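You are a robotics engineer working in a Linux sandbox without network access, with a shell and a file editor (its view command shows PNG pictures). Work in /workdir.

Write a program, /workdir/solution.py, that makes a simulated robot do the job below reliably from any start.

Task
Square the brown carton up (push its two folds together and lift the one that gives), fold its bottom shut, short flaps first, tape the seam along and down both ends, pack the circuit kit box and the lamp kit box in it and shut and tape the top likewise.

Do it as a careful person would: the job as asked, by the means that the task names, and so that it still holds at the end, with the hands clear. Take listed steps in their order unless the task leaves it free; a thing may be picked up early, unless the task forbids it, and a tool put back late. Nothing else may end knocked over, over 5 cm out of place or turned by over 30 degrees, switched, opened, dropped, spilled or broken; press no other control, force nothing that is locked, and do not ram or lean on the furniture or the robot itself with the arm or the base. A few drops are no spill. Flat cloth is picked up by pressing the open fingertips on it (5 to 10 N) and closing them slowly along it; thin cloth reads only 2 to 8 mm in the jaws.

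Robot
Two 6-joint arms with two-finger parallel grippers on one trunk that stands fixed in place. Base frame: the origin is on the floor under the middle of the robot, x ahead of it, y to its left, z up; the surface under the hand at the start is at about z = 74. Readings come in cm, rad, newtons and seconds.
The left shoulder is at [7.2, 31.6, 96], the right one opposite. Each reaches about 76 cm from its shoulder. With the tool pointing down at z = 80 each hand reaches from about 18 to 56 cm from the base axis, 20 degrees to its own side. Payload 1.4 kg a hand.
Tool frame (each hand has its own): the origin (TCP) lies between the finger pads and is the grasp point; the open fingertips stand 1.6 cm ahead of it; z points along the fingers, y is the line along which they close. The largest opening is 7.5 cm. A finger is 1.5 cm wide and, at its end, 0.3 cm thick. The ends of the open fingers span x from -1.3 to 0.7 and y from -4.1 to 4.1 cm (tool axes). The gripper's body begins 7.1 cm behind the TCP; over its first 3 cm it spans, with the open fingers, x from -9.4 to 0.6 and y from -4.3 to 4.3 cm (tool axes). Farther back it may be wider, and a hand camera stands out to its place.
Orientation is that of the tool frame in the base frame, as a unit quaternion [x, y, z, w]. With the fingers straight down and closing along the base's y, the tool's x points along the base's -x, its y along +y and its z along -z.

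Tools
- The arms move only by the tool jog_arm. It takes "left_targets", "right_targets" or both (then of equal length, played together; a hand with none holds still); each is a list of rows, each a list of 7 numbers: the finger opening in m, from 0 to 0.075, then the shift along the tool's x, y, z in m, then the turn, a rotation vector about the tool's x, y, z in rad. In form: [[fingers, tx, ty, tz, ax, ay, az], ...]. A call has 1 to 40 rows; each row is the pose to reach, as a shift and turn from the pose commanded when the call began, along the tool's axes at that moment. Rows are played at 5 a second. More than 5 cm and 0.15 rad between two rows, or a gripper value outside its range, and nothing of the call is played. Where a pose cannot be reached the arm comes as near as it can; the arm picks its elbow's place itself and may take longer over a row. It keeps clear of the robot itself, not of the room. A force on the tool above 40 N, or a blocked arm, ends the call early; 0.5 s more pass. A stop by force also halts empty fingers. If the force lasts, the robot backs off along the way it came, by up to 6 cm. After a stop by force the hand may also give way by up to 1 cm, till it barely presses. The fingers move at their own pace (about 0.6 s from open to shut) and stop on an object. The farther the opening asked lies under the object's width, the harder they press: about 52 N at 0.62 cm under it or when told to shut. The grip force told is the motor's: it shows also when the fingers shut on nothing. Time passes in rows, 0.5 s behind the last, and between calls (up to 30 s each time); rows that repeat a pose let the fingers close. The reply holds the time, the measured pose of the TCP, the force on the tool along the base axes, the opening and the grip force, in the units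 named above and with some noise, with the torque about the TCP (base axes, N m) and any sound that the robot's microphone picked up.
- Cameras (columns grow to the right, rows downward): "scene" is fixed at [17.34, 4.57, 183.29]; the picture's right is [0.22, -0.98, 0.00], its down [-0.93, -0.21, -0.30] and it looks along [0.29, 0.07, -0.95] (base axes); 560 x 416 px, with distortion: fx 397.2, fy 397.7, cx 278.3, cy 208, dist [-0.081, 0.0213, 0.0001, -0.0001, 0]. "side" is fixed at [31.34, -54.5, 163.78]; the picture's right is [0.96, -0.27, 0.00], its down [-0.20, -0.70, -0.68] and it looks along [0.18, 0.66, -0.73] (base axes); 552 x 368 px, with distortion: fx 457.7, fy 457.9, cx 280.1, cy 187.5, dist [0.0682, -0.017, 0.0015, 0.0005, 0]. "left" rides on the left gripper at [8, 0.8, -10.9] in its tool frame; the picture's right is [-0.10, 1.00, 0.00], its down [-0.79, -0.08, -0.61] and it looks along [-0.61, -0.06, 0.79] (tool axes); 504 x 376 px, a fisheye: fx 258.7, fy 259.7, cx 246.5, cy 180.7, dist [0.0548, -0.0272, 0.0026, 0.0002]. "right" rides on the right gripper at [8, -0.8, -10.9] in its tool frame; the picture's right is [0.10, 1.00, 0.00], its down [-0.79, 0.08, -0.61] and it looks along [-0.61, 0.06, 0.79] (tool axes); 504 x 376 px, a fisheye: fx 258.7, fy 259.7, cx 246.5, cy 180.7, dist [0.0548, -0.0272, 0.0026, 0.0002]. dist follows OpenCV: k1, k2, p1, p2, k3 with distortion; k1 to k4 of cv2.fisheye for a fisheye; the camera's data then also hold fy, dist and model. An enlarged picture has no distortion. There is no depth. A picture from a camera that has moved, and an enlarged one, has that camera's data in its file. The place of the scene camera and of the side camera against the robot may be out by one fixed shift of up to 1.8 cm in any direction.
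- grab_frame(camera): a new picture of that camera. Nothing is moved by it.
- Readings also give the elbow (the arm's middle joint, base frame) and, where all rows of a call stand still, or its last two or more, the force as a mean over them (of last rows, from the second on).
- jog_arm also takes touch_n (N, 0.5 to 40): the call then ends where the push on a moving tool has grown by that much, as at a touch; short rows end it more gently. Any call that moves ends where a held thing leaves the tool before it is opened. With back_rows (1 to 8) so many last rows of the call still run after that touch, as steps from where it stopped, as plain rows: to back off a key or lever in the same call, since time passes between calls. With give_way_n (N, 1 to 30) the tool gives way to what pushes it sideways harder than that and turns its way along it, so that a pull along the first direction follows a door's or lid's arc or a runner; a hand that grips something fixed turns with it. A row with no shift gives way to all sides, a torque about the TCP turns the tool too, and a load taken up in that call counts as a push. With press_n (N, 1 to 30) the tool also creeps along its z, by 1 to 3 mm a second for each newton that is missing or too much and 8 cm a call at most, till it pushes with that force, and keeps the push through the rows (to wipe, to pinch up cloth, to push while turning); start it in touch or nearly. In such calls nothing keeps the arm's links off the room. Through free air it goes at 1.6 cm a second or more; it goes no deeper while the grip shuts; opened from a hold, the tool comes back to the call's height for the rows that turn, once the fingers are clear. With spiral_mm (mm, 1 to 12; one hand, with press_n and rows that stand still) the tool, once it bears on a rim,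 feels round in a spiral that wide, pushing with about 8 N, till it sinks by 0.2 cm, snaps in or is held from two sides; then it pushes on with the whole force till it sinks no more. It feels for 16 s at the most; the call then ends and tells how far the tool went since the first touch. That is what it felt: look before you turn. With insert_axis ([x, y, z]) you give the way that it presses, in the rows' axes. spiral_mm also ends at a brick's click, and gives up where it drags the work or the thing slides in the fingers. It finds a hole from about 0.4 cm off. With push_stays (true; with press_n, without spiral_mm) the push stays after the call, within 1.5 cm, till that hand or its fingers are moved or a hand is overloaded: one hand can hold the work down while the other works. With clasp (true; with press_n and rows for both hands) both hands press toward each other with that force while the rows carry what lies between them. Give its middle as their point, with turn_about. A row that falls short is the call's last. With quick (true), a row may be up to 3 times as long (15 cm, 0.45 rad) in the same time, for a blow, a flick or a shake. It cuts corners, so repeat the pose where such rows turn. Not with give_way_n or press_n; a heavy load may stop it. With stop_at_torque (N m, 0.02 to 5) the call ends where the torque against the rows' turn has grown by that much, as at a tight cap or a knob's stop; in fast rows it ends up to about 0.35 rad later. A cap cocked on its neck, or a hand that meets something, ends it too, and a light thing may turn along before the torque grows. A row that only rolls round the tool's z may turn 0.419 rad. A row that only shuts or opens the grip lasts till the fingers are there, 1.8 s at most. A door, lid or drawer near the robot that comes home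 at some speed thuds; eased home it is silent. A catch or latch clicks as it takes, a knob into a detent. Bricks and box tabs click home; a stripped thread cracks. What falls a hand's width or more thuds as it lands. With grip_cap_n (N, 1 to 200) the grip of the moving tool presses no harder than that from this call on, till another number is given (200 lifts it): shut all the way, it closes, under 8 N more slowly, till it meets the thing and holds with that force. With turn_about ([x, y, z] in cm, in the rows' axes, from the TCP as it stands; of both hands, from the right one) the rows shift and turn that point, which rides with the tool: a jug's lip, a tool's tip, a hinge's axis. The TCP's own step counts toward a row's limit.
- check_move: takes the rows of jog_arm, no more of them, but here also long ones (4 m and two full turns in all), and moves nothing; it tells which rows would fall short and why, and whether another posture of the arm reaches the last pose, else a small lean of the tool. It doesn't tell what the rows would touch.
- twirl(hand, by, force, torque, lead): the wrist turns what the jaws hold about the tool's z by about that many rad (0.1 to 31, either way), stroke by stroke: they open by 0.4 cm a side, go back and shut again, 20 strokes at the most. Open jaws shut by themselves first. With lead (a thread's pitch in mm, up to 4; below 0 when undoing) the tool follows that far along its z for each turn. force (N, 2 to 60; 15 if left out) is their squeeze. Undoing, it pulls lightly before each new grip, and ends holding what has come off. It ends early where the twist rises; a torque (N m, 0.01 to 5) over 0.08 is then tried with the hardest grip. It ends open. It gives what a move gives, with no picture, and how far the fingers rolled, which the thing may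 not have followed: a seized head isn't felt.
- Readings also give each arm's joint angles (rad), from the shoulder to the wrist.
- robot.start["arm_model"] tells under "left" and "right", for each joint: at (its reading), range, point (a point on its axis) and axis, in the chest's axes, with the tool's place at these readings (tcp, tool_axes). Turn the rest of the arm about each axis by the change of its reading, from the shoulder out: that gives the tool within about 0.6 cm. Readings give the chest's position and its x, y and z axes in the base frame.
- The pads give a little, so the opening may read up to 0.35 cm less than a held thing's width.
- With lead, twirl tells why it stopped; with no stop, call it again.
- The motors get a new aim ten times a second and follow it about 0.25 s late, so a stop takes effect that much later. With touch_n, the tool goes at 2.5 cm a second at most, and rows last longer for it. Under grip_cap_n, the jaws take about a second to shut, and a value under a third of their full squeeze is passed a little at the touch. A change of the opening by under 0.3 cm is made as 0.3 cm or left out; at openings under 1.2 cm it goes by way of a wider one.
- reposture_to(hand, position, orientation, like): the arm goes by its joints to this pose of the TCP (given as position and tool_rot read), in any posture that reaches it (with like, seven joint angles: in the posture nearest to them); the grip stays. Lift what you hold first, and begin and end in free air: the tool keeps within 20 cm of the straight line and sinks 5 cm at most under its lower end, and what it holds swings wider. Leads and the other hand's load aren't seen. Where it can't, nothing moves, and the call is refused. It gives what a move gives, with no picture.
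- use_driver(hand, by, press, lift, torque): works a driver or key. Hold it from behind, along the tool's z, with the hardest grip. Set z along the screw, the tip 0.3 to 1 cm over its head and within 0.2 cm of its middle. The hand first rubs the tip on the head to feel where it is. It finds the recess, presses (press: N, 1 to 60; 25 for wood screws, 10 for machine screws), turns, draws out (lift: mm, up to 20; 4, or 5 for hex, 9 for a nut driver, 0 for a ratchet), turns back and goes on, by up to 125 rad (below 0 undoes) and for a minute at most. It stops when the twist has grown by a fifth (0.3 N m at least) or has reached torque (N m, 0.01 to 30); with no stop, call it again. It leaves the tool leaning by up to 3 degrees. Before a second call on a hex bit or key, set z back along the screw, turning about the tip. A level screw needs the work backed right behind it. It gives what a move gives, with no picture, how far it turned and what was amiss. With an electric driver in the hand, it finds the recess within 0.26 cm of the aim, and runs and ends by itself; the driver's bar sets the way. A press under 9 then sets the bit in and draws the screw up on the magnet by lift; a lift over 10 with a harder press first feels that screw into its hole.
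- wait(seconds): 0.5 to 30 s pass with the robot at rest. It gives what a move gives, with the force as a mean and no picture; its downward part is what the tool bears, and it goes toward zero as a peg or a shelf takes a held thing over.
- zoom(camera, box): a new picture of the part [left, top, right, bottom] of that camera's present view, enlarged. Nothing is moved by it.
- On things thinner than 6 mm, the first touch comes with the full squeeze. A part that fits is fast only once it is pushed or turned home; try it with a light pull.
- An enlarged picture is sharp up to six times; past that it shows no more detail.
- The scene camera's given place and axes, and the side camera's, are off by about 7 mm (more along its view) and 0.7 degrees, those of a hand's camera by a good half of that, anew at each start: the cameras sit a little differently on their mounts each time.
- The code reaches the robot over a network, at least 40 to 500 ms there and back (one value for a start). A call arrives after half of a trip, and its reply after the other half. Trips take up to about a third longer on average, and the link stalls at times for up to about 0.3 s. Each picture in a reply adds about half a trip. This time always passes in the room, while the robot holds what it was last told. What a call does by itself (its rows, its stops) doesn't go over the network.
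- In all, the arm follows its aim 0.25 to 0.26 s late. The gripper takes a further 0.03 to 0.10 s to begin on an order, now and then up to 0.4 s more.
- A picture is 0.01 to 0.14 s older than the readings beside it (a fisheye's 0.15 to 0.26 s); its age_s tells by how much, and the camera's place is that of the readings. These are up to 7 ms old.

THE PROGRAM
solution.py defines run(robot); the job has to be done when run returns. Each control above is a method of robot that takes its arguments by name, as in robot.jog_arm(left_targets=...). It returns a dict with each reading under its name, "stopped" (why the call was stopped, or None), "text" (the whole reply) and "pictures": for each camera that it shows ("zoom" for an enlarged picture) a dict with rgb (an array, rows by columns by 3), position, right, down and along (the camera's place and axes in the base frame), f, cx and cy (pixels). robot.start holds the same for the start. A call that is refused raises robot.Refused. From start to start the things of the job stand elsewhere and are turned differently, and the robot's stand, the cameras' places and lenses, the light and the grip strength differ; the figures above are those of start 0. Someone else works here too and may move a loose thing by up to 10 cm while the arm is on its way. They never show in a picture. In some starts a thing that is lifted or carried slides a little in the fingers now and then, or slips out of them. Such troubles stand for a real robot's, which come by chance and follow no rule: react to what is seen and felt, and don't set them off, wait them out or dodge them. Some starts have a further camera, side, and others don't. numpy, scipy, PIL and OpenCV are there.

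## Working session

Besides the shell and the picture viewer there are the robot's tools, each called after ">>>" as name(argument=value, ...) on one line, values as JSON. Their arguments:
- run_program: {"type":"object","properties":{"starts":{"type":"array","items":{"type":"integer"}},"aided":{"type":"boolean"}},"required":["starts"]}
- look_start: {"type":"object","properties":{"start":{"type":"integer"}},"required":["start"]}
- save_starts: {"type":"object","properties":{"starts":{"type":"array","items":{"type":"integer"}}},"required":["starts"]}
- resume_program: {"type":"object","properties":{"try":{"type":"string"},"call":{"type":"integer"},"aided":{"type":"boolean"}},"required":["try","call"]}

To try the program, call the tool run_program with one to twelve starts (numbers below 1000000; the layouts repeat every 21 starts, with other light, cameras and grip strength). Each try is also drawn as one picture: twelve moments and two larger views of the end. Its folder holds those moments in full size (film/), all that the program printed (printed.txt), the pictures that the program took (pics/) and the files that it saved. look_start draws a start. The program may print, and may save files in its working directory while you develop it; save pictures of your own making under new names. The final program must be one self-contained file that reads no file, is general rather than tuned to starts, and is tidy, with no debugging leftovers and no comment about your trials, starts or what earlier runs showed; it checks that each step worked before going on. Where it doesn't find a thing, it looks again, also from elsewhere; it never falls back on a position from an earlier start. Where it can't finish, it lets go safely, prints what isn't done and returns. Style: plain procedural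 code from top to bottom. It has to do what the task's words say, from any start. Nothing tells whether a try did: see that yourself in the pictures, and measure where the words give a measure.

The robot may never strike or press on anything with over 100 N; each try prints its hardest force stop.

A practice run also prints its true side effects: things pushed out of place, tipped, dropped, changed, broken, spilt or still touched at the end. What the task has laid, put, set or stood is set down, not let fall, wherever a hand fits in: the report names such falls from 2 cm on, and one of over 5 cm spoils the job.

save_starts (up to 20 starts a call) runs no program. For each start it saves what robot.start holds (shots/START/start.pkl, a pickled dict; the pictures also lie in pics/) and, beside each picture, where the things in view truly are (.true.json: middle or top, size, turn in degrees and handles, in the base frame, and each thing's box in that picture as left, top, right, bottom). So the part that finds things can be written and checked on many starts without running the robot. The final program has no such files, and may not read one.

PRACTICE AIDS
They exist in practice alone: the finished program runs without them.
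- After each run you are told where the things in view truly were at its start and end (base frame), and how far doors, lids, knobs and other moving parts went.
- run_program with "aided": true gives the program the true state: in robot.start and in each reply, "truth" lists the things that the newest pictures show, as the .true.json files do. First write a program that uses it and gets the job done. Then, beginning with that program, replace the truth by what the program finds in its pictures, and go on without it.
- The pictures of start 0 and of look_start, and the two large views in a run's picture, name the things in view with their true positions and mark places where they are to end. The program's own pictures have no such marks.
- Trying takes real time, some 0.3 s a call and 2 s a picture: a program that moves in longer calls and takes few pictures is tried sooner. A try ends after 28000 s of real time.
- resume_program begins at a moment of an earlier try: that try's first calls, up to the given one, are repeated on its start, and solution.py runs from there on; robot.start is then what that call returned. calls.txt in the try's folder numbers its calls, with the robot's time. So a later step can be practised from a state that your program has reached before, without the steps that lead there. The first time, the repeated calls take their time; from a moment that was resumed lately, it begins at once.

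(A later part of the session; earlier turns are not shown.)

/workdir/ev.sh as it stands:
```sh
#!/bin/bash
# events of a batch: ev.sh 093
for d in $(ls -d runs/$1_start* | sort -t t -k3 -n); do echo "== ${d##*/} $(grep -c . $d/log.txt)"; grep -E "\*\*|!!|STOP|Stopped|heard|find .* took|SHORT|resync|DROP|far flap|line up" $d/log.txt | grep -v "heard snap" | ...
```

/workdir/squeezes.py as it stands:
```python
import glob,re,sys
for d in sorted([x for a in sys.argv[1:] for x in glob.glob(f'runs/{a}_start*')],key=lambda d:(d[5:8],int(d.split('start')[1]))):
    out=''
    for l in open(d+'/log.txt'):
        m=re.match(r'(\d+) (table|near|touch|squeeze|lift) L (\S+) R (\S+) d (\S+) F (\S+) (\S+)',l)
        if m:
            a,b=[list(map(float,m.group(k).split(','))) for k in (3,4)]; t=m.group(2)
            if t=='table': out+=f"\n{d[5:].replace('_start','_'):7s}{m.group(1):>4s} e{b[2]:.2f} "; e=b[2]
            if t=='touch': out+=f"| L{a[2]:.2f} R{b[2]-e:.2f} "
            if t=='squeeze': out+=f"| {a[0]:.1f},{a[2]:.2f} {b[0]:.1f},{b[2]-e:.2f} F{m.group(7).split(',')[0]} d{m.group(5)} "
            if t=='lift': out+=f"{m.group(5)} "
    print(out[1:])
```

>>> run_program(starts=[57,60,52,53,61,62,54,42,58,45], aided=true)

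```text
start 57: the program ran to its end; ended at 161 s after 87 calls; force stops 0; side effects: none; picture: runs/108_start57/film.png
truly, at the start (base frame, cm): brown carton middle [48.8, 8.7, 74.2], turned -94.0 degrees; circuit kit box middle [54.5, 28.0, 77.2], turned 2.0 degrees; brown carton inside top [44.3, 8.9, 81.8], turned -94.0 degrees; lamp kit box middle [48.9, 42.4, 77.2], turned 40.0 degrees; brown carton back bottom flap middle [39.0, -5.7, 75.1], turned to 0.0 degrees (shut 90.0, open 0.0); brown carton right bottom flap middle [39.1, -9.3, 74.4], turned to -0.0 degrees (shut 90.0, open 0.0); brown carton front bottom flap middle [39.9, 9.2, 74.2], turned to 0.0 degrees (shut 90.0, open 0.0); brown carton back wall middle [47.8, -6.3, 75.1], turned to 178.0 degrees (shut 90.0, open 0.0); brown carton left bottom flap middle [40.5, 12.7, 74.8], turned to 0.0 degrees (shut 90.0, open 0.0); brown carton right wall middle [47.6, -9.8, 74.4], turned to 2.0 degrees (shut 90.0, open 0.0); brown carton left wall middle [49.0, 12.2, 74.8], turned to 2.0 degrees (shut 90.0, open 0.0); brown carton back top flap middle [56.7, -6.9, 75.1], turned to 0.0 degrees (shut 90.0, open 0.0); brown carton right top flap middle [56.1, -10.4, 74.4], turned to -0.0 degrees (shut 90.0, open 0.0); brown carton front top flap middle [57.6, 8.1, 74.2], turned to 0.0 degrees (shut 90.0, open 0.0); brown carton left top flap middle [57.5, 11.6, 74.8], turned to 0.0 degrees (shut 90.0, open 0.0); red tape gun middle [55.4, -29.6, 76.9], turned 10.0 degrees
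truly, at the end (base frame, cm): brown carton middle [49.0, 9.4, 74.2], turned -91.0 degrees; circuit kit box middle [45.9, 54.5, 77.2], turned 7.0 degrees; brown carton inside top [44.5, 9.4, 81.8], turned -91.0 degrees; lamp kit box middle [48.9, 42.4, 77.2], turned 40.0 degrees; brown carton left bottom flap middle [40.6, 20.7, 81.9], turned to 0.0 degrees (shut 90.0, open 0.0); brown carton left wall middle [49.1, 20.6, 81.9], turned to 90.5 degrees (shut 90.0, open 0.0); brown carton back bottom flap middle [40.1, 9.6, 89.5], turned to 0.0 degrees (shut 90.0, open 0.0); red tape gun middle [55.4, -29.6, 76.9], turned 10.0 degrees
truly, parts that move: brown carton back bottom flap turns from 90 (shut) to 0 (open) degrees: 0 at the start, 0 to 0 on the way, 0 at the end; brown carton right bottom flap turns from 90 (shut) to 0 (open) degrees: -0 at the start, -0 to -0 on the way, 0 at the end; brown carton front bottom flap turns from 90 (shut) to 0 (open) degrees: 0 at the start, 0 to 0.1 on the way, 0.1 at the end; brown carton back wall turns from 90 (shut) to 0 (open) degrees: 178 at the start, 45 to 178 on the way, 89.5 at the end; brown carton left bottom flap turns from 90 (shut) to 0 (open) degrees: 0 at the start, 0 to 0 on the way, 0 at the end; brown carton right wall turns from 90 (shut) to 0 (open) degrees: 2 at the start, 2 to 135 on the way, 90.5 at the end; brown carton left wall turns from 90 (shut) to 0 (open) degrees: 2 at the start, 2 to 135 on the way, 90.5 at the end; brown carton back top flap turns from 90 (shut) to 0 (open) degrees: 0 at the start, 0 to 0 on the way, 0 at the end
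Stopped: enough. Not done: stand it bottom up, fold the bottom shut, tape the bottom, pack the kit boxes, fold the top shut, tape the top.

start 60: the program ran to its end; ended at 179 s after 84 calls; force stops 0; side effects: none; picture: runs/108_start60/film.png
truly, at the start (base frame, cm): circuit kit box middle [41.7, 37.4, 77.2], turned -15.0 degrees; brown carton inside top [44.0, 19.7, 81.8], turned -124.0 degrees; lamp kit box middle [47.3, 52.9, 77.2], turned -13.0 degrees; brown carton right bottom flap middle [30.4, 6.5, 74.4], turned to -0.0 degrees (shut 90.0, open 0.0); brown carton back bottom flap middle [32.0, 9.7, 75.1], turned to 0.0 degrees (shut 90.0, open 0.0); brown carton right wall middle [37.5, 1.8, 74.4], turned to 2.0 degrees (shut 90.0, open 0.0); brown carton back wall middle [39.4, 4.7, 75.1], turned to 178.0 degrees (shut 90.0, open 0.0); brown carton right top flap middle [44.5, -2.9, 74.4], turned to -0.0 degrees (shut 90.0, open 0.0); brown carton back top flap middle [46.8, -0.2, 75.1], turned to 0.0 degrees (shut 90.0, open 0.0); brown carton front bottom flap middle [40.3, 22.1, 74.2], turned to 0.0 degrees (shut 90.0, open 0.0); brown carton left bottom flap middle [42.6, 24.8, 74.8], turned to 0.0 degrees (shut 90.0, open 0.0); brown carton left wall middle [49.7, 20.1, 74.8], turned to 2.0 degrees (shut 90.0, open 0.0); brown carton front top flap middle [55.1, 12.3, 74.2], turned to 0.0 degrees (shut 90.0, open 0.0); brown carton left top flap middle [56.7, 15.4, 74.8], turned to 0.0 degrees (shut 90.0, open 0.0); red tape gun middle [53.3, -19.6, 76.9], turned 31.0 degrees
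truly, at the end (base frame, cm): brown carton middle [44.2, 6.1, 74.2], turned -109.0 degrees; circuit kit box middle [41.7, 37.4, 77.2], turned -15.0 degrees; brown carton inside top [40.0, 7.5, 81.8], turned -109.0 degrees; lamp kit box middle [47.3, 52.9, 77.2], turned -13.0 degrees; brown carton left bottom flap middle [39.9, 19.6, 81.9], turned to 0.0 degrees (shut 90.0, open 0.0); scrap tray middle [51.5, -58.0, 75.5], turned -90.0 degrees; buzzer middle [51.5, -77.0, 89.2], turned -90.0 degrees; red tier middle [51.5, -77.0, 86.6], turned -90.0 degrees; brown carton back bottom flap middle [35.9, 9.2, 89.5], turned to 0.0 degrees (shut 90.0, open 0.0); amber tier middle [51.5, -77.0, 83.0], turned -90.0 degrees; brown carton left wall middle [47.9, 16.8, 81.9], turned to 90.9 degrees (shut 90.0, open 0.0); green tier middle [51.5, -77.0, 79.4], turned -90.0 degrees
truly, parts that move: brown carton right bottom flap turns from 90 (shut) to 0 (open) degrees: -0 at the start, -0 to -0 on the way, -0 at the end; brown carton back bottom flap turns from 90 (shut) to 0 (open) degrees: 0 at the start, 0 to 0 on the way, 0 at the end; brown carton right wall turns from 90 (shut) to 0 (open) degrees: 2 at the start, 2 to 135.1 on the way, 90.9 at the end; brown carton back wall turns from 90 (shut) to 0 (open) degrees: 178 at the start, 45 to 178 on the way, 89.1 at the end; brown carton right top flap turns from 90 (shut) to 0 (open) degrees: -0 at the start, -0 to 0.1 on the way, 0.1 at the end; brown carton back top flap turns from 90 (shut) to 0 (open) degrees: 0 at the start, 0 to 0 on the way, 0 at the end; brown carton front bottom flap turns from 90 (shut) to 0 (open) degrees: 0 at the start, 0 to 0.1 on the way, 0.1 at the end; brown carton left bottom flap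 turns from 90 (shut) to 0 (open) degrees: 0 at the start, 0 to 0 on the way, 0 at the end
Stopped: enough. Not done: stand it bottom up, fold the bottom shut, tape the bottom, pack the kit boxes, fold the top shut, tape the top.

start 52: the program ran to its end; ended at 140 s after 80 calls; force stops 0; side effects: none; picture: runs/108_start52/film.png
truly, at the start (base frame, cm): brown carton middle [49.7, 2.6, 74.2], turned -82.0 degrees; circuit kit box middle [64.0, 23.0, 77.2], turned 174.0 degrees; brown carton inside top [45.3, 2.0, 81.8], turned -82.0 degrees; lamp kit box middle [50.5, 36.1, 77.2], turned 179.0 degrees; brown carton left bottom flap middle [40.8, 4.9, 74.8], turned to 0.0 degrees (shut 90.0, open 0.0); brown carton left wall middle [49.2, 6.1, 74.8], turned to 2.0 degrees (shut 90.0, open 0.0); brown carton right bottom flap middle [43.9, -16.9, 74.4], turned to -0.0 degrees (shut 90.0, open 0.0); brown carton front bottom flap middle [40.9, 1.3, 74.2], turned to 0.0 degrees (shut 90.0, open 0.0); brown carton back bottom flap middle [43.0, -13.5, 75.1], turned to 0.0 degrees (shut 90.0, open 0.0); brown carton left top flap middle [57.6, 7.3, 74.8], turned to 0.0 degrees (shut 90.0, open 0.0); brown carton front top flap middle [58.5, 3.9, 74.2], turned to 0.0 degrees (shut 90.0, open 0.0); brown carton right wall middle [52.3, -15.7, 74.4], turned to 2.0 degrees (shut 90.0, open 0.0); brown carton back wall middle [51.8, -12.2, 75.1], turned to 178.0 degrees (shut 90.0, open 0.0); red tape gun middle [66.0, -37.6, 76.9], turned -3.0 degrees
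truly, at the end (base frame, cm): brown carton middle [49.6, 3.1, 74.2], turned -77.0 degrees; circuit kit box middle [57.8, 27.1, 77.2], turned 174.0 degrees; brown carton inside top [45.3, 2.2, 81.8], turned -77.0 degrees; lamp kit box middle [50.5, 36.1, 77.2], turned 179.0 degrees; brown carton left bottom flap middle [38.9, 12.2, 81.9], turned to 0.0 degrees (shut 90.0, open 0.0); brown carton left wall middle [47.2, 14.1, 81.9], turned to 90.3 degrees (shut 90.0, open 0.0)
truly, parts that move: brown carton left bottom flap turns from 90 (shut) to 0 (open) degrees: 0 at the start, 0 to 0 on the way, 0 at the end; brown carton left wall turns from 90 (shut) to 0 (open) degrees: 2 at the start, 2 to 135 on the way, 90.3 at the end; brown carton right bottom flap turns from 90 (shut) to 0 (open) degrees: -0 at the start, -0 to -0 on the way, -0 at the end; brown carton front bottom flap turns from 90 (shut) to 0 (open) degrees: 0 at the start, 0 to 0.1 on the way, 0.1 at the end; brown carton back bottom flap turns from 90 (shut) to 0 (open) degrees: 0 at the start, 0 to 0 on the way, 0 at the end; brown carton left top flap turns from 90 (shut) to 0 (open) degrees: 0 at the start, 0 to 0 on the way, 0 at the end; brown carton front top flap turns from 90 (shut) to 0 (open) degrees: 0 at the start, 0 to 0.1 on the way, 0.1 at the end; brown carton right wall turns from 90 (shut) to 0 (open) degrees: 2 at the start, 2 to 135 on the way, 90.3 at the end
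Stopped: enough. Not done: stand it bottom up, fold the bottom shut, tape the bottom, pack the kit boxes, fold the top shut, tape the top.

start 53: the program ran to its end; ended at 182 s after 97 calls; force stops 0; side effects: none; picture: runs/108_start53/film.png
truly, at the start (base frame, cm): circuit kit box middle [38.2, 38.4, 77.2], turned 106.0 degrees; brown carton inside top [48.4, 8.0, 81.8], turned -87.0 degrees; lamp kit box middle [48.8, 43.9, 77.2], turned 90.0 degrees; red tape gun middle [47.9, -25.8, 76.9], turned -13.0 degrees; brown carton right bottom flap middle [45.2, -10.6, 74.4], turned to -0.0 degrees (shut 90.0, open 0.0); brown carton back bottom flap middle [44.7, -7.1, 75.1], turned to 0.0 degrees (shut 90.0, open 0.0); scrap tray middle [51.5, -63.0, 75.5], turned -90.0 degrees; brown carton right wall middle [53.7, -10.2, 74.4], turned to 2.0 degrees (shut 90.0, open 0.0); brown carton back wall middle [53.6, -6.7, 75.1], turned to 178.0 degrees (shut 90.0, open 0.0)
truly, at the end (base frame, cm): brown carton middle [43.5, 13.7, 74.2], turned -67.0 degrees; circuit kit box middle [34.0, 44.4, 77.2], turned -176.0 degrees; brown carton inside top [39.4, 12.0, 81.8], turned -67.0 degrees; lamp kit box middle [48.8, 43.9, 77.2], turned 90.0 degrees; brown carton left wall middle [39.2, 24.1, 81.9], turned to 90.6 degrees (shut 90.0, open 0.0); brown carton left bottom flap middle [31.3, 20.8, 81.9], turned to 0.0 degrees (shut 90.0, open 0.0); brown carton left top flap middle [47.0, 27.4, 81.9], turned to 0.4 degrees (shut 90.0, open 0.0); brown carton back wall middle [43.4, 13.9, 89.5], turned to 89.4 degrees (shut 90.0, open 0.0); brown carton back bottom flap middle [35.3, 10.5, 89.5], turned to 0.5 degrees (shut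 90.0, open 0.0); scrap tray middle [51.5, -63.0, 75.5], turned -90.0 degrees; red tape gun middle [47.9, -25.8, 76.9], turned -13.0 degrees; brown carton back top flap middle [51.6, 17.3, 89.5], turned to 0.0 degrees (shut 90.0, open 0.0); buzzer middle [51.5, -82.0, 89.2], turned -90.0 degrees
truly, parts that move: brown carton right bottom flap turns from 90 (shut) to 0 (open) degrees: -0 at the start, -0.2 to -0 on the way, -0.1 at the end; brown carton back bottom flap turns from 90 (shut) to 0 (open) degrees: 0 at the start, 0 to 0.6 on the way, 0.5 at the end; brown carton right wall turns from 90 (shut) to 0 (open) degrees: 2 at the start, 2 to 135.1 on the way, 90.6 at the end; brown carton back wall turns from 90 (shut) to 0 (open) degrees: 178 at the start, 45 to 178 on the way, 89.4 at the end; brown carton left bottom flap turns from 90 (shut) to 0 (open) degrees: 0 at the start, 0 to 0 on the way, 0 at the end; brown carton front bottom flap turns from 90 (shut) to 0 (open) degrees: 0 at the start, 0 to 0.1 on the way, 0.1 at the end; brown carton left wall turns from 90 (shut) to 0 (open) degrees: 2 at the start, 2 to 135.1 on the way, 90.6 at the end; brown carton right top flap turns from 90 (shut) to 0 (open) degrees: -0 at the start, -0 to -0 on the way, -0 at the end
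Stopped: enough. Not done: stand it bottom up, fold the bottom shut, tape the bottom, pack the kit boxes, fold the top shut, tape the top.

start 61: the program ran to its end; ended at 188 s after 97 calls; force stops 0; side effects: none; picture: runs/108_start61/film.png
truly, at the start (base frame, cm): brown carton middle [49.9, -0.8, 74.2], turned -91.0 degrees; circuit kit box middle [52.8, 17.5, 77.2], turned -11.0 degrees; brown carton inside top [45.4, -0.8, 81.8], turned -91.0 degrees; lamp kit box middle [46.7, 32.1, 77.2], turned -36.0 degrees; brown carton right bottom flap middle [41.2, -19.2, 74.4], turned to -0.0 degrees (shut 90.0, open 0.0); brown carton back bottom flap middle [40.9, -15.7, 75.1], turned to 0.0 degrees (shut 90.0, open 0.0); red tape gun middle [57.6, -34.8, 76.9], turned 24.0 degrees; brown carton back wall middle [49.8, -15.8, 75.1], turned to 178.0 degrees (shut 90.0, open 0.0)
truly, at the end (base frame, cm): brown carton middle [47.4, 2.3, 74.2], turned -81.0 degrees; circuit kit box middle [54.7, 38.1, 77.2], turned -40.0 degrees; brown carton inside top [43.0, 1.6, 81.8], turned -81.0 degrees; lamp kit box middle [46.7, 32.1, 77.2], turned -36.0 degrees; brown carton left bottom flap middle [37.2, 12.0, 81.9], turned to 0.0 degrees (shut 90.0, open 0.0); brown carton left wall middle [45.6, 13.3, 81.9], turned to 90.2 degrees (shut 90.0, open 0.0); red tape gun middle [57.6, -34.8, 76.9], turned 24.0 degrees; brown carton right bottom flap middle [40.9, -10.1, 81.9], turned to -0.1 degrees (shut 90.0, open 0.0)
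truly, parts that move: brown carton right bottom flap turns from 90 (shut) to 0 (open) degrees: -0 at the start, -0.2 to -0 on the way, -0.1 at the end; brown carton back bottom flap turns from 90 (shut) to 0 (open) degrees: 0 at the start, 0 to 0.6 on the way, 0.5 at the end; brown carton back wall turns from 90 (shut) to 0 (open) degrees: 178 at the start, 45 to 178 on the way, 89.8 at the end; brown carton front bottom flap turns from 90 (shut) to 0 (open) degrees: 0 at the start, 0 to 0.1 on the way, 0.1 at the end; brown carton left bottom flap turns from 90 (shut) to 0 (open) degrees: 0 at the start, 0 to 0 on the way, 0 at the end; brown carton back top flap turns from 90 (shut) to 0 (open) degrees: 0 at the start, 0 to 0 on the way, 0 at the end; brown carton left wall turns from 90 (shut) to 0 (open) degrees: 2 at the start, 2 to 135.1 on the way, 90.2 at the end; brown carton front top flap turns from 90 (shut) to 0 (open) degrees: 0 at the start, 0 to 0.1 on the way, 0.1 at the end
Stopped: enough. Not done: stand it bottom up, fold the bottom shut, tape the bottom, pack the kit boxes, fold the top shut, tape the top.

start 62: the program ran to its end; ended at 239 s after 135 calls; force stops 0; side effects: none; picture: runs/108_start62/film.png
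truly, at the start (base frame, cm): circuit kit box middle [59.6, 29.6, 77.2], turned 12.0 degrees; brown carton inside top [47.1, 9.4, 81.8], turned -99.0 degrees; lamp kit box middle [44.2, 47.2, 77.2], turned -91.0 degrees; brown carton back bottom flap middle [40.5, -4.7, 75.1], turned to 0.0 degrees (shut 90.0, open 0.0); brown carton right bottom flap middle [40.3, -8.2, 74.4], turned to -0.0 degrees (shut 90.0, open 0.0); brown carton front bottom flap middle [42.8, 10.1, 74.2], turned to 0.0 degrees (shut 90.0, open 0.0); brown carton back wall middle [49.3, -6.1, 75.1], turned to 178.0 degrees (shut 90.0, open 0.0); brown carton left bottom flap middle [43.7, 13.5, 74.8], turned to 0.0 degrees (shut 90.0, open 0.0); brown carton left wall middle [52.1, 12.2, 74.8], turned to 2.0 degrees (shut 90.0, open 0.0); brown carton back top flap middle [58.0, -7.4, 75.1], turned to 0.0 degrees (shut 90.0, open 0.0); brown carton front top flap middle [60.3, 7.4, 74.2], turned to 0.0 degrees (shut 90.0, open 0.0); brown carton left top flap middle [60.5, 10.9, 74.8], turned to 0.0 degrees (shut 90.0, open 0.0); red tape gun middle [56.6, -28.1, 76.9], turned 25.0 degrees
truly, at the end (base frame, cm): brown carton middle [47.7, 10.3, 74.2], turned -76.0 degrees; circuit kit box middle [58.9, 33.6, 77.2], turned 4.0 degrees; brown carton inside top [43.3, 9.2, 81.8], turned -76.0 degrees; lamp kit box middle [44.2, 47.2, 77.2], turned -91.0 degrees; brown carton left bottom flap middle [36.7, 19.1, 81.9], turned to 0.0 degrees (shut 90.0, open 0.0); brown carton left wall middle [44.9, 21.1, 81.9], turned to 90.2 degrees (shut 90.0, open 0.0); brown carton left top flap middle [53.2, 23.2, 81.9], turned to 0.4 degrees (shut 90.0, open 0.0); brown carton back bottom flap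 middle [39.0, 8.2, 89.5], turned to 0.5 degrees (shut 90.0, open 0.0)
truly, parts that move: brown carton back bottom flap turns from 90 (shut) to 0 (open) degrees: 0 at the start, 0 to 0.6 on the way, 0.5 at the end; brown carton right bottom flap turns from 90 (shut) to 0 (open) degrees: -0 at the start, -0.1 to -0 on the way, -0.1 at the end; brown carton front bottom flap turns from 90 (shut) to 0 (open) degrees: 0 at the start, 0 to 0.1 on the way, 0.1 at the end; brown carton back wall turns from 90 (shut) to 0 (open) degrees: 178 at the start, 45 to 178 on the way, 89.8 at the end; brown carton left bottom flap turns from 90 (shut) to 0 (open) degrees: 0 at the start, 0 to 0 on the way, 0 at the end; brown carton left wall turns from 90 (shut) to 0 (open) degrees: 2 at the start, 2 to 135 on the way, 90.2 at the end; brown carton back top flap turns from 90 (shut) to 0 (open) degrees: 0 at the start, 0 to 0 on the way, 0 at the end; brown carton front top flap turns from 90 (shut) to 0 (open) degrees: 0 at the start, 0 to 0.1 on the way, 0.1 at the end
Stopped: enough. Not done: stand it bottom up, fold the bottom shut, tape the bottom, pack the kit boxes, fold the top shut, tape the top.

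start 54: the program ran to its end; ended at 360 s after 228 calls; force stops 0; side effects: none; picture: runs/108_start54/film.png
truly, at the start (base frame, cm): circuit kit box middle [46.3, 26.7, 77.2], turned 0.0 degrees; brown carton inside top [46.0, 10.9, 81.8], turned -106.0 degrees; lamp kit box middle [38.3, 41.5, 77.2], turned -58.0 degrees; brown carton back bottom flap middle [37.5, -2.2, 75.1], turned to 0.0 degrees (shut 90.0, open 0.0); brown carton back wall middle [46.0, -4.7, 75.1], turned to 178.0 degrees (shut 90.0, open 0.0); brown carton front bottom flap middle [41.7, 12.2, 74.2], turned to 0.0 degrees (shut 90.0, open 0.0); brown carton left bottom flap middle [43.1, 15.5, 74.8], turned to 0.0 degrees (shut 90.0, open 0.0); brown carton back top flap middle [54.5, -7.2, 75.1], turned to 0.0 degrees (shut 90.0, open 0.0); brown carton left wall middle [51.3, 13.1, 74.8], turned to 2.0 degrees (shut 90.0, open 0.0); red tape gun middle [45.9, -27.6, 76.9], turned 20.0 degrees; brown carton front top flap middle [58.8, 7.2, 74.2], turned to 0.0 degrees (shut 90.0, open 0.0); brown carton left top flap middle [59.4, 10.6, 74.8], turned to 0.0 degrees (shut 90.0, open 0.0)
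truly, at the end (base frame, cm): brown carton middle [43.8, 12.3, 74.2], turned -65.0 degrees; circuit kit box middle [57.4, 30.3, 77.2], turned -50.0 degrees; brown carton inside top [39.8, 10.5, 81.8], turned -65.0 degrees; lamp kit box middle [49.0, 41.9, 77.2], turned 16.0 degrees; brown carton left wall middle [39.0, 22.5, 81.9], turned to 90.3 degrees (shut 90.0, open 0.0); brown carton left bottom flap middle [31.4, 18.9, 81.9], turned to 0.0 degrees (shut 90.0, open 0.0); brown carton left top flap middle [46.7, 26.1, 81.9], turned to 0.4 degrees (shut 90.0, open 0.0); red tape gun middle [45.9, -27.6, 76.9], turned 20.0 degrees; scrap tray middle [51.5, -63.0, 75.5], turned -90.0 degrees; brown carton back wall middle [43.8, 12.4, 89.5], turned to 89.7 degrees (shut 90.0, open 0.0); brown carton back bottom flap middle [35.7, 8.7, 89.5], turned to 0.5 degrees (shut 90.0, open 0.0); brown carton back top flap middle [51.8, 16.2, 89.5], turned to 0.0 degrees (shut 90.0, open 0.0); buzzer middle [51.5, -82.0, 89.2], turned -90.0 degrees
truly, parts that move: brown carton back bottom flap turns from 90 (shut) to 0 (open) degrees: 0 at the start, 0 to 0.6 on the way, 0.5 at the end; brown carton back wall turns from 90 (shut) to 0 (open) degrees: 178 at the start, 45 to 178 on the way, 89.7 at the end; brown carton front bottom flap turns from 90 (shut) to 0 (open) degrees: 0 at the start, 0 to 0.1 on the way, 0.1 at the end; brown carton left bottom flap turns from 90 (shut) to 0 (open) degrees: 0 at the start, 0 to 0 on the way, 0 at the end; brown carton back top flap turns from 90 (shut) to 0 (open) degrees: 0 at the start, 0 to 0 on the way, 0 at the end; brown carton left wall turns from 90 (shut) to 0 (open) degrees: 2 at the start, 2 to 135 on the way, 90.3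 at the end; brown carton front top flap turns from 90 (shut) to 0 (open) degrees: 0 at the start, 0 to 0.1 on the way, 0.1 at the end; brown carton left top flap turns from 90 (shut) to 0 (open) degrees: 0 at the start, 0 to 0.4 on the way, 0.4 at the end
Stopped: enough. Not done: stand it bottom up, fold the bottom shut, tape the bottom, pack the kit boxes, fold the top shut, tape the top.

start 42: the program ran to its end; ended at 160 s after 96 calls; force stops 0; side effects: none; picture: runs/108_start42/film.png
truly, at the start (base frame, cm): brown carton middle [44.5, 9.4, 74.2], turned -85.0 degrees; circuit kit box middle [64.4, 25.8, 77.2], turned -12.0 degrees; brown carton inside top [40.0, 9.0, 81.8], turned -85.0 degrees; lamp kit box middle [55.4, 38.9, 77.2], turned -149.0 degrees; brown carton back bottom flap middle [37.0, -6.3, 75.1], turned to 0.0 degrees (shut 90.0, open 0.0); brown carton right bottom flap middle [37.8, -9.8, 74.4], turned to -0.0 degrees (shut 90.0, open 0.0); brown carton front bottom flap middle [35.6, 8.6, 74.2], turned to 0.0 degrees (shut 90.0, open 0.0); brown carton back wall middle [45.9, -5.5, 75.1], turned to 178.0 degrees (shut 90.0, open 0.0); brown carton left bottom flap middle [35.7, 12.1, 74.8], turned to 0.0 degrees (shut 90.0, open 0.0); brown carton right wall middle [46.2, -9.0, 74.4], turned to 2.0 degrees (shut 90.0, open 0.0); brown carton left wall middle [44.1, 12.9, 74.8], turned to 2.0 degrees (shut 90.0, open 0.0); brown carton back top flap middle [54.7, -4.6, 75.1], turned to 0.0 degrees (shut 90.0, open 0.0); brown carton right top flap middle [54.7, -8.2, 74.4], turned to -0.0 degrees (shut 90.0, open 0.0); brown carton front top flap middle [53.3, 10.3, 74.2], turned to 0.0 degrees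 (shut 90.0, open 0.0); brown carton left top flap middle [52.6, 13.7, 74.8], turned to 0.0 degrees (shut 90.0, open 0.0); red tape gun middle [54.0, -28.0, 76.9], turned 21.0 degrees
truly, at the end (base frame, cm): brown carton middle [46.9, 9.8, 74.2], turned -72.0 degrees; circuit kit box middle [69.7, 31.6, 77.2], turned -18.0 degrees; brown carton inside top [42.7, 8.4, 81.8], turned -72.0 degrees; lamp kit box middle [55.4, 38.9, 77.2], turned -149.0 degrees; brown carton left bottom flap middle [35.3, 17.9, 81.9], turned to 0.0 degrees (shut 90.0, open 0.0); brown carton left wall middle [43.4, 20.5, 81.9], turned to 90.5 degrees (shut 90.0, open 0.0); brown carton left top flap middle [51.4, 23.2, 81.9], turned to 0.4 degrees (shut 90.0, open 0.0); red tape gun middle [54.0, -28.0, 76.9], turned 21.0 degrees; brown carton back bottom flap middle [38.4, 7.2, 89.5], turned to 0.5 degrees (shut 90.0, open 0.0); brown carton back wall middle [46.9, 10.0, 89.5], turned to 89.5 degrees (shut 90.0, open 0.0)
truly, parts that move: brown carton back bottom flap turns from 90 (shut) to 0 (open) degrees: 0 at the start, 0 to 0.6 on the way, 0.5 at the end; brown carton right bottom flap turns from 90 (shut) to 0 (open) degrees: -0 at the start, -0.1 to -0 on the way, -0.1 at the end; brown carton front bottom flap turns from 90 (shut) to 0 (open) degrees: 0 at the start, 0 to 1 on the way, 0.9 at the end; brown carton back wall turns from 90 (shut) to 0 (open) degrees: 178 at the start, 45 to 178 on the way, 89.5 at the end; brown carton left bottom flap turns from 90 (shut) to 0 (open) degrees: 0 at the start, 0 to 0 on the way, 0 at the end; brown carton right wall turns from 90 (shut) to 0 (open) degrees: 2 at the start, 2 to 135.1 on the way, 90.5 at the end; brown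 carton left wall turns from 90 (shut) to 0 (open) degrees: 2 at the start, 2 to 135.1 on the way, 90.5 at the end; brown carton back top flap turns from 90 (shut) to 0 (open) degrees: 0 at the start, 0 to 0 on the way, 0 at the end
Stopped: enough. Not done: stand it bottom up, fold the bottom shut, tape the bottom, pack the kit boxes, fold the top shut, tape the top.

start 58: the program ran to its end; ended at 205 s after 105 calls; force stops 1, the hardest at 40 N; side effects: none; picture: runs/108_start58/film.png
truly, at the start (base frame, cm): brown carton middle [48.1, -17.2, 74.2], turned -117.0 degrees; circuit kit box middle [67.2, -8.7, 77.2], turned -42.0 degrees; brown carton inside top [44.1, -15.2, 81.8], turned -117.0 degrees; lamp kit box middle [73.8, 2.8, 77.2], turned 123.0 degrees; brown carton back bottom flap middle [33.3, -26.5, 75.1], turned to 0.0 degrees (shut 90.0, open 0.0); brown carton right bottom flap middle [32.1, -29.8, 74.4], turned to -0.0 degrees (shut 90.0, open 0.0); brown carton back wall middle [41.2, -30.5, 75.1], turned to 178.0 degrees (shut 90.0, open 0.0); brown carton front bottom flap middle [40.2, -13.1, 74.2], turned to 0.0 degrees (shut 90.0, open 0.0); brown carton left bottom flap middle [42.2, -10.2, 74.8], turned to 0.0 degrees (shut 90.0, open 0.0); brown carton left wall middle [49.7, -14.1, 74.8], turned to 2.0 degrees (shut 90.0, open 0.0); brown carton back top flap middle [49.1, -34.6, 75.1], turned to 0.0 degrees (shut 90.0, open 0.0); brown carton front top flap middle [56.0, -21.3, 74.2], turned to 0.0 degrees (shut 90.0, open 0.0); brown carton left top flap middle [57.2, -18.0, 74.8], turned to 0.0 degrees (shut 90.0, open 0.0); red tape gun middle [34.3, -50.8, 76.9], turned -15.0 degrees
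truly, at the end (base frame, cm): brown carton middle [54.9, -13.4, 74.2], turned -106.0 degrees; circuit kit box middle [59.7, -58.8, 77.2], turned -79.0 degrees; brown carton inside top [50.6, -12.2, 81.8], turned -106.0 degrees; lamp kit box middle [73.8, 2.8, 77.2], turned 123.0 degrees; red tape gun middle [34.3, -50.8, 76.9], turned -15.0 degrees; brown carton right bottom flap middle [43.6, -21.7, 81.9], turned to -0.0 degrees (shut 90.0, open 0.0); brown carton right wall middle [51.7, -24.1, 81.9], turned to 90.2 degrees (shut 90.0, open 0.0); scrap tray middle [9.5, -77.4, 75.5], turned -135.0 degrees; brown carton back bottom flap middle [46.4, -10.8, 89.5], turned to 0.0 degrees (shut 90.0, open 0.0); brown carton right top flap middle [59.9, -26.5, 81.9], turned to -0.1 degrees (shut 90.0, open 0.0)
truly, parts that move: brown carton back bottom flap turns from 90 (shut) to 0 (open) degrees: 0 at the start, 0 to 0 on the way, 0 at the end; brown carton right bottom flap turns from 90 (shut) to 0 (open) degrees: -0 at the start, -0 to -0 on the way, -0 at the end; brown carton back wall turns from 90 (shut) to 0 (open) degrees: 178 at the start, 45 to 178 on the way, 89.8 at the end; brown carton front bottom flap turns from 90 (shut) to 0 (open) degrees: 0 at the start, 0 to 0.1 on the way, 0.1 at the end; brown carton left bottom flap turns from 90 (shut) to 0 (open) degrees: 0 at the start, 0 to 0.4 on the way, 0.4 at the end; brown carton left wall turns from 90 (shut) to 0 (open) degrees: 2 at the start, 2 to 135.1 on the way, 90.2 at the end; brown carton back top flap turns from 90 (shut) to 0 (open) degrees: 0 at the start, 0 to 0.6 on the way, 0.5 at the end; brown carton front top flap turns from 90 (shut) to 0 (open) degrees: 0 at the start, 0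 to 0.1 on the way, 0.1 at the end
Stopped: enough. Not done: stand it bottom up, fold the bottom shut, tape the bottom, pack the kit boxes, fold the top shut, tape the top.

start 45: the program ran to its end; ended at 279 s after 149 calls; force stops 0; side effects: none; picture: runs/108_start45/film.png
truly, at the start (base frame, cm): brown carton middle [47.0, 9.5, 74.2], turned -90.0 degrees; circuit kit box middle [49.5, 28.0, 77.2], turned 2.0 degrees; brown carton inside top [42.5, 9.5, 81.8], turned -90.0 degrees; lamp kit box middle [50.0, 35.8, 77.2], turned 173.0 degrees; brown carton back bottom flap middle [38.1, -5.5, 75.1], turned to 0.0 degrees (shut 90.0, open 0.0); brown carton front bottom flap middle [38.1, 9.5, 74.2], turned to 0.0 degrees (shut 90.0, open 0.0); brown carton left bottom flap middle [38.5, 13.0, 74.8], turned to 0.0 degrees (shut 90.0, open 0.0); brown carton back wall middle [47.0, -5.5, 75.1], turned to 178.0 degrees (shut 90.0, open 0.0); brown carton left wall middle [47.0, 13.0, 74.8], turned to 2.0 degrees (shut 90.0, open 0.0); brown carton back top flap middle [55.9, -5.5, 75.1], turned to 0.0 degrees (shut 90.0, open 0.0); brown carton front top flap middle [55.9, 9.5, 74.2], turned to 0.0 degrees (shut 90.0, open 0.0); brown carton left top flap middle [55.5, 13.0, 74.8], turned to 0.0 degrees (shut 90.0, open 0.0); red tape gun middle [50.4, -29.6, 76.9], turned 10.0 degrees
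truly, at the end (base frame, cm): brown carton middle [47.0, 15.2, 74.2], turned -93.0 degrees; circuit kit box middle [48.3, 54.0, 77.2], turned 5.0 degrees; brown carton inside top [42.6, 15.4, 81.8], turned -93.0 degrees; lamp kit box middle [51.3, 41.9, 77.2], turned 170.0 degrees; brown carton left bottom flap middle [39.1, 27.1, 81.9], turned to 0.0 degrees (shut 90.0, open 0.0); brown carton back bottom flap middle [38.2, 16.2, 89.5], turned to 0.0 degrees (shut 90.0, open 0.0); brown carton left wall middle [47.6, 26.6, 81.9], turned to 92.2 degrees (shut 90.0, open 0.0); brown carton back wall middle [47.1, 15.7, 89.5], turned to 87.8 degrees (shut 90.0, open 0.0); red tape gun middle [50.4, -29.6, 76.9], turned 10.0 degrees; brown carton left top flap middle [56.1, 26.2, 81.9], turned to 0.0 degrees (shut 90.0, open 0.0); brown carton front bottom flap middle [38.2, 15.6, 74.3], turned to 1.2 degrees (shut 90.0, open 0.0); scrap tray middle [56.5, -63.0, 75.5], turned -90.0 degrees
truly, parts that move: brown carton back bottom flap turns from 90 (shut) to 0 (open) degrees: 0 at the start, 0 to 0 on the way, 0 at the end; brown carton front bottom flap turns from 90 (shut) to 0 (open) degrees: 0 at the start, 0 to 1.2 on the way, 1.2 at the end; brown carton left bottom flap turns from 90 (shut) to 0 (open) degrees: 0 at the start, 0 to 0 on the way, 0 at the end; brown carton back wall turns from 90 (shut) to 0 (open) degrees: 178 at the start, 45 to 178 on the way, 87.8 at the end; brown carton left wall turns from 90 (shut) to 0 (open) degrees: 2 at the start, 2 to 135.1 on the way, 92.2 at the end; brown carton back top flap turns from 90 (shut) to 0 (open) degrees: 0 at the start, 0 to 0 on the way, 0 at the end; brown carton front top flap turns from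 90 (shut) to 0 (open) degrees: 0 at the start, 0 to 0.1 on the way, 0.1 at the end; brown carton left top flap turns from 90 (shut) to 0 (open) degrees: 0 at the start, 0 to 0 on the way, 0 at the end
Stopped: enough. Not done: stand it bottom up, fold the bottom shut, tape the bottom, pack the kit boxes, fold the top shut, tape the top.
```

```bash
cd /workdir && python3 squeezes.py 108 | grep .; for d in runs/108_start*; do echo ${d##*/} $(grep -E "^tube" $d/log.txt | awk '{split($2,a,","); print a[4]}') ; done | tr '\n' ';'; echo; N=14 ./ev.sh 108; grep -h -E "bare|^shift|no shift" runs/108_start{54,58,45,62}/log.txt | cut -c1-120
```

```text
108_42   74 e-0.03 | L-0.36 R1.18 | -18.2,-0.19 18.2,1.44 F26 d36.5 36.42 35.02 
108_45   79 e-0.32 | L-0.15 R1.60 | -18.6,-0.13 13.9,2.17 F1 d32.6 28.12 
108_45   98 e-0.31 | L-0.20 R1.74 | -18.5,-0.18 14.0,2.22 F2 d32.53 28.14 
108_45  117 e-0.26 | L-0.17 R0.75 | -18.6,0.04 17.7,0.81 F27 d36.33 36.19 35.11 
108_52   58 e-0.20 | L-0.27 R1.16 | -18.6,-0.03 17.7,1.27 F26 d36.29 36.09 34.76 
108_53   75 e-0.26 | L-0.06 R1.36 | -18.7,0.18 17.7,1.42 F25 d36.48 36.3 35.07 
108_54  207 e-0.26 | L-0.08 R1.11 | -18.4,0.20 18.0,1.42 F26 d36.42 36.25 34.76 
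108_57   65 e-0.17 | L-0.26 R1.31 | -18.7,-0.12 17.8,1.30 F28 d36.56 36.45 35.29 
108_58   83 e0.03 | L-0.31 R1.30 | -18.5,-0.12 17.4,1.24 F24 d35.95 35.78 34.68 
108_60   64 e-0.06 | L-0.14 R1.14 | -18.1,-0.13 18.6,1.33 F29 d36.77 36.67 35.65 
108_61   75 e-0.09 | L-0.16 R1.26 | -18.7,0.14 17.9,1.34 F25 d36.56 36.43 35.17 
108_62   75 e-0.30 | L-0.30 R1.45 | -18.7,-0.31 14.1,1.67 F2 d32.84 28.7 
108_62   94 e-0.29 | L-0.30 R1.54 | -18.7,-0.33 14.1,1.93 F1 d32.86 28.81 
108_62  113 e-0.32 | L-0.30 R1.21 | -18.7,-0.10 17.6,1.15 F27 d36.33 36.17 34.81 
108_start42 88.9;108_start45 75.8 93.4;108_start52 89.7;108_start53 90.7;108_start54 89.4;108_start57 90.0;108_start58 88.2;108_start60 89.5;108_start61 88.9;108_start62 89.4;
== 108_start42 38
[56] ** circuit kit box moved 5.3,5.8,0.0 tilt 0
[62] find circuit kit box took 3 calls 64.3,25.7,-11.4 -> 69.6,31.5,-18.2
Stopped: enough. Not done: stand it bottom up, fold the bottom shut, tape the bottom, pack the kit boxes, fold the top shut, tape 
== 108_start45 69
!! [0] left margin 0.3 clear 6.8 [-9.  5. 87. 87.  0. -9.]
!! [144] right margin 0.8 clear 13.3 [ 51.  70.  23.  58. -10.  52.]
Stopped: enough. Not done: stand it bottom up, fold the bottom shut, tape the bottom, pack the kit boxes, fold the top shut, tape 
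== 108_start52 39
[44] ** circuit kit box moved -6.2,4.1,0.0 tilt 0
[50] find circuit kit box took 3 calls 64.1,22.5,-6.9 -> 57.9,26.6,-6.8
Stopped: enough. Not done: stand it bottom up, fold the bottom shut, tape the bottom, pack the kit boxes, fold the top shut, tape 
== 108_start53 39
Stopped: enough. Not done: stand it bottom up, fold the bottom shut, tape the bottom, pack the kit boxes, fold the top shut, tape 
== 108_start54 58
[35] ** circuit kit box moved 6.2,5.4,0.0 tilt 0
[54] find circuit kit box took 3 calls 45.2,24.7,-0.5 -> 51.4,30.0,0.6
[69] find lamp kit box took 15 calls 37.5,39.6,-58.6 -> 37.5,39.6,-58.7
[89] find lamp kit box took 15 calls 37.5,39.6,-58.7 -> 37.5,39.6,-58.4
[132] find lamp kit box took 15 calls 37.5,39.6,-58.4 -> 37.5,39.6,-58.6
[156] find lamp kit box took 21 calls 37.2,41.4,-56.8 -> 37.2,41.5,-57.7
Stopped: enough. Not done: stand it bottom up, fold the bottom shut, tape the bottom, pack the kit boxes, fold the top shut, tape 
== 108_start57 38
Stopped: enough. Not done: stand it bottom up, fold the bottom shut, tape the bottom, pack the kit boxes, fold the top shut, tape 
== 108_start58 45
[41] find carton took 3 calls 45.4,-23.6,-118.1 -> 45.4,-23.7,-118.1
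[54] ** circuit kit box moved 1.5,0.9,0.1 tilt 0
[55] STOP stopped in row 32 (right hand): the force on the tool passed its limit at 40 N (the readings are from after the stop); t
resync right 0.0,0.0,0.0
Stopped: enough. Not done: stand it bottom up, fold the bottom shut, tape the bottom, pack the kit boxes, fold the top shut, tape 
== 108_start60 33
Stopped: enough. Not done: stand it bottom up, fold the bottom shut, tape the bottom, pack the kit boxes, fold the top shut, tape 
== 108_start61 40
Stopped: enough. Not done: stand it bottom up, fold the bottom shut, tape the bottom, pack the kit boxes, fold the top shut, tape 
== 108_start62 53
Stopped: enough. Not done: stand it bottom up, fold the bottom shut, tape the bottom, pack the kit boxes, fold the top shut, tape 
shift lamp kit box left 37.2,41.5,-57.7 -> 48.0,42.0,15.9 margin 14 h 10.5 p 85 skew 0
shift circuit kit box left 51.3,32.0,1.5 -> 57.0,30.0,-50.0 margin -3 h 2.5 p 85 skew 0
shift circuit kit box right 67.4,-9.9,-42.4 -> 60.0,-60.0,-79.1 margin 13 h 5.5 p 35 skew 20
shift lamp kit box left 49.9,35.6,-7.2 -> 51.0,42.0,-10.1 margin 17 h 2.5 p 85 skew 0
shift circuit kit box left 49.4,27.8,-178.0 -> 48.0,54.0,-175.3 margin 13 h 10.5 p 85 skew 0
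shift circuit kit box left 60.0,29.1,-169.0 -> 60.0,33.0,-176.8 margin 18 h 2.5 p 70 skew 0
```

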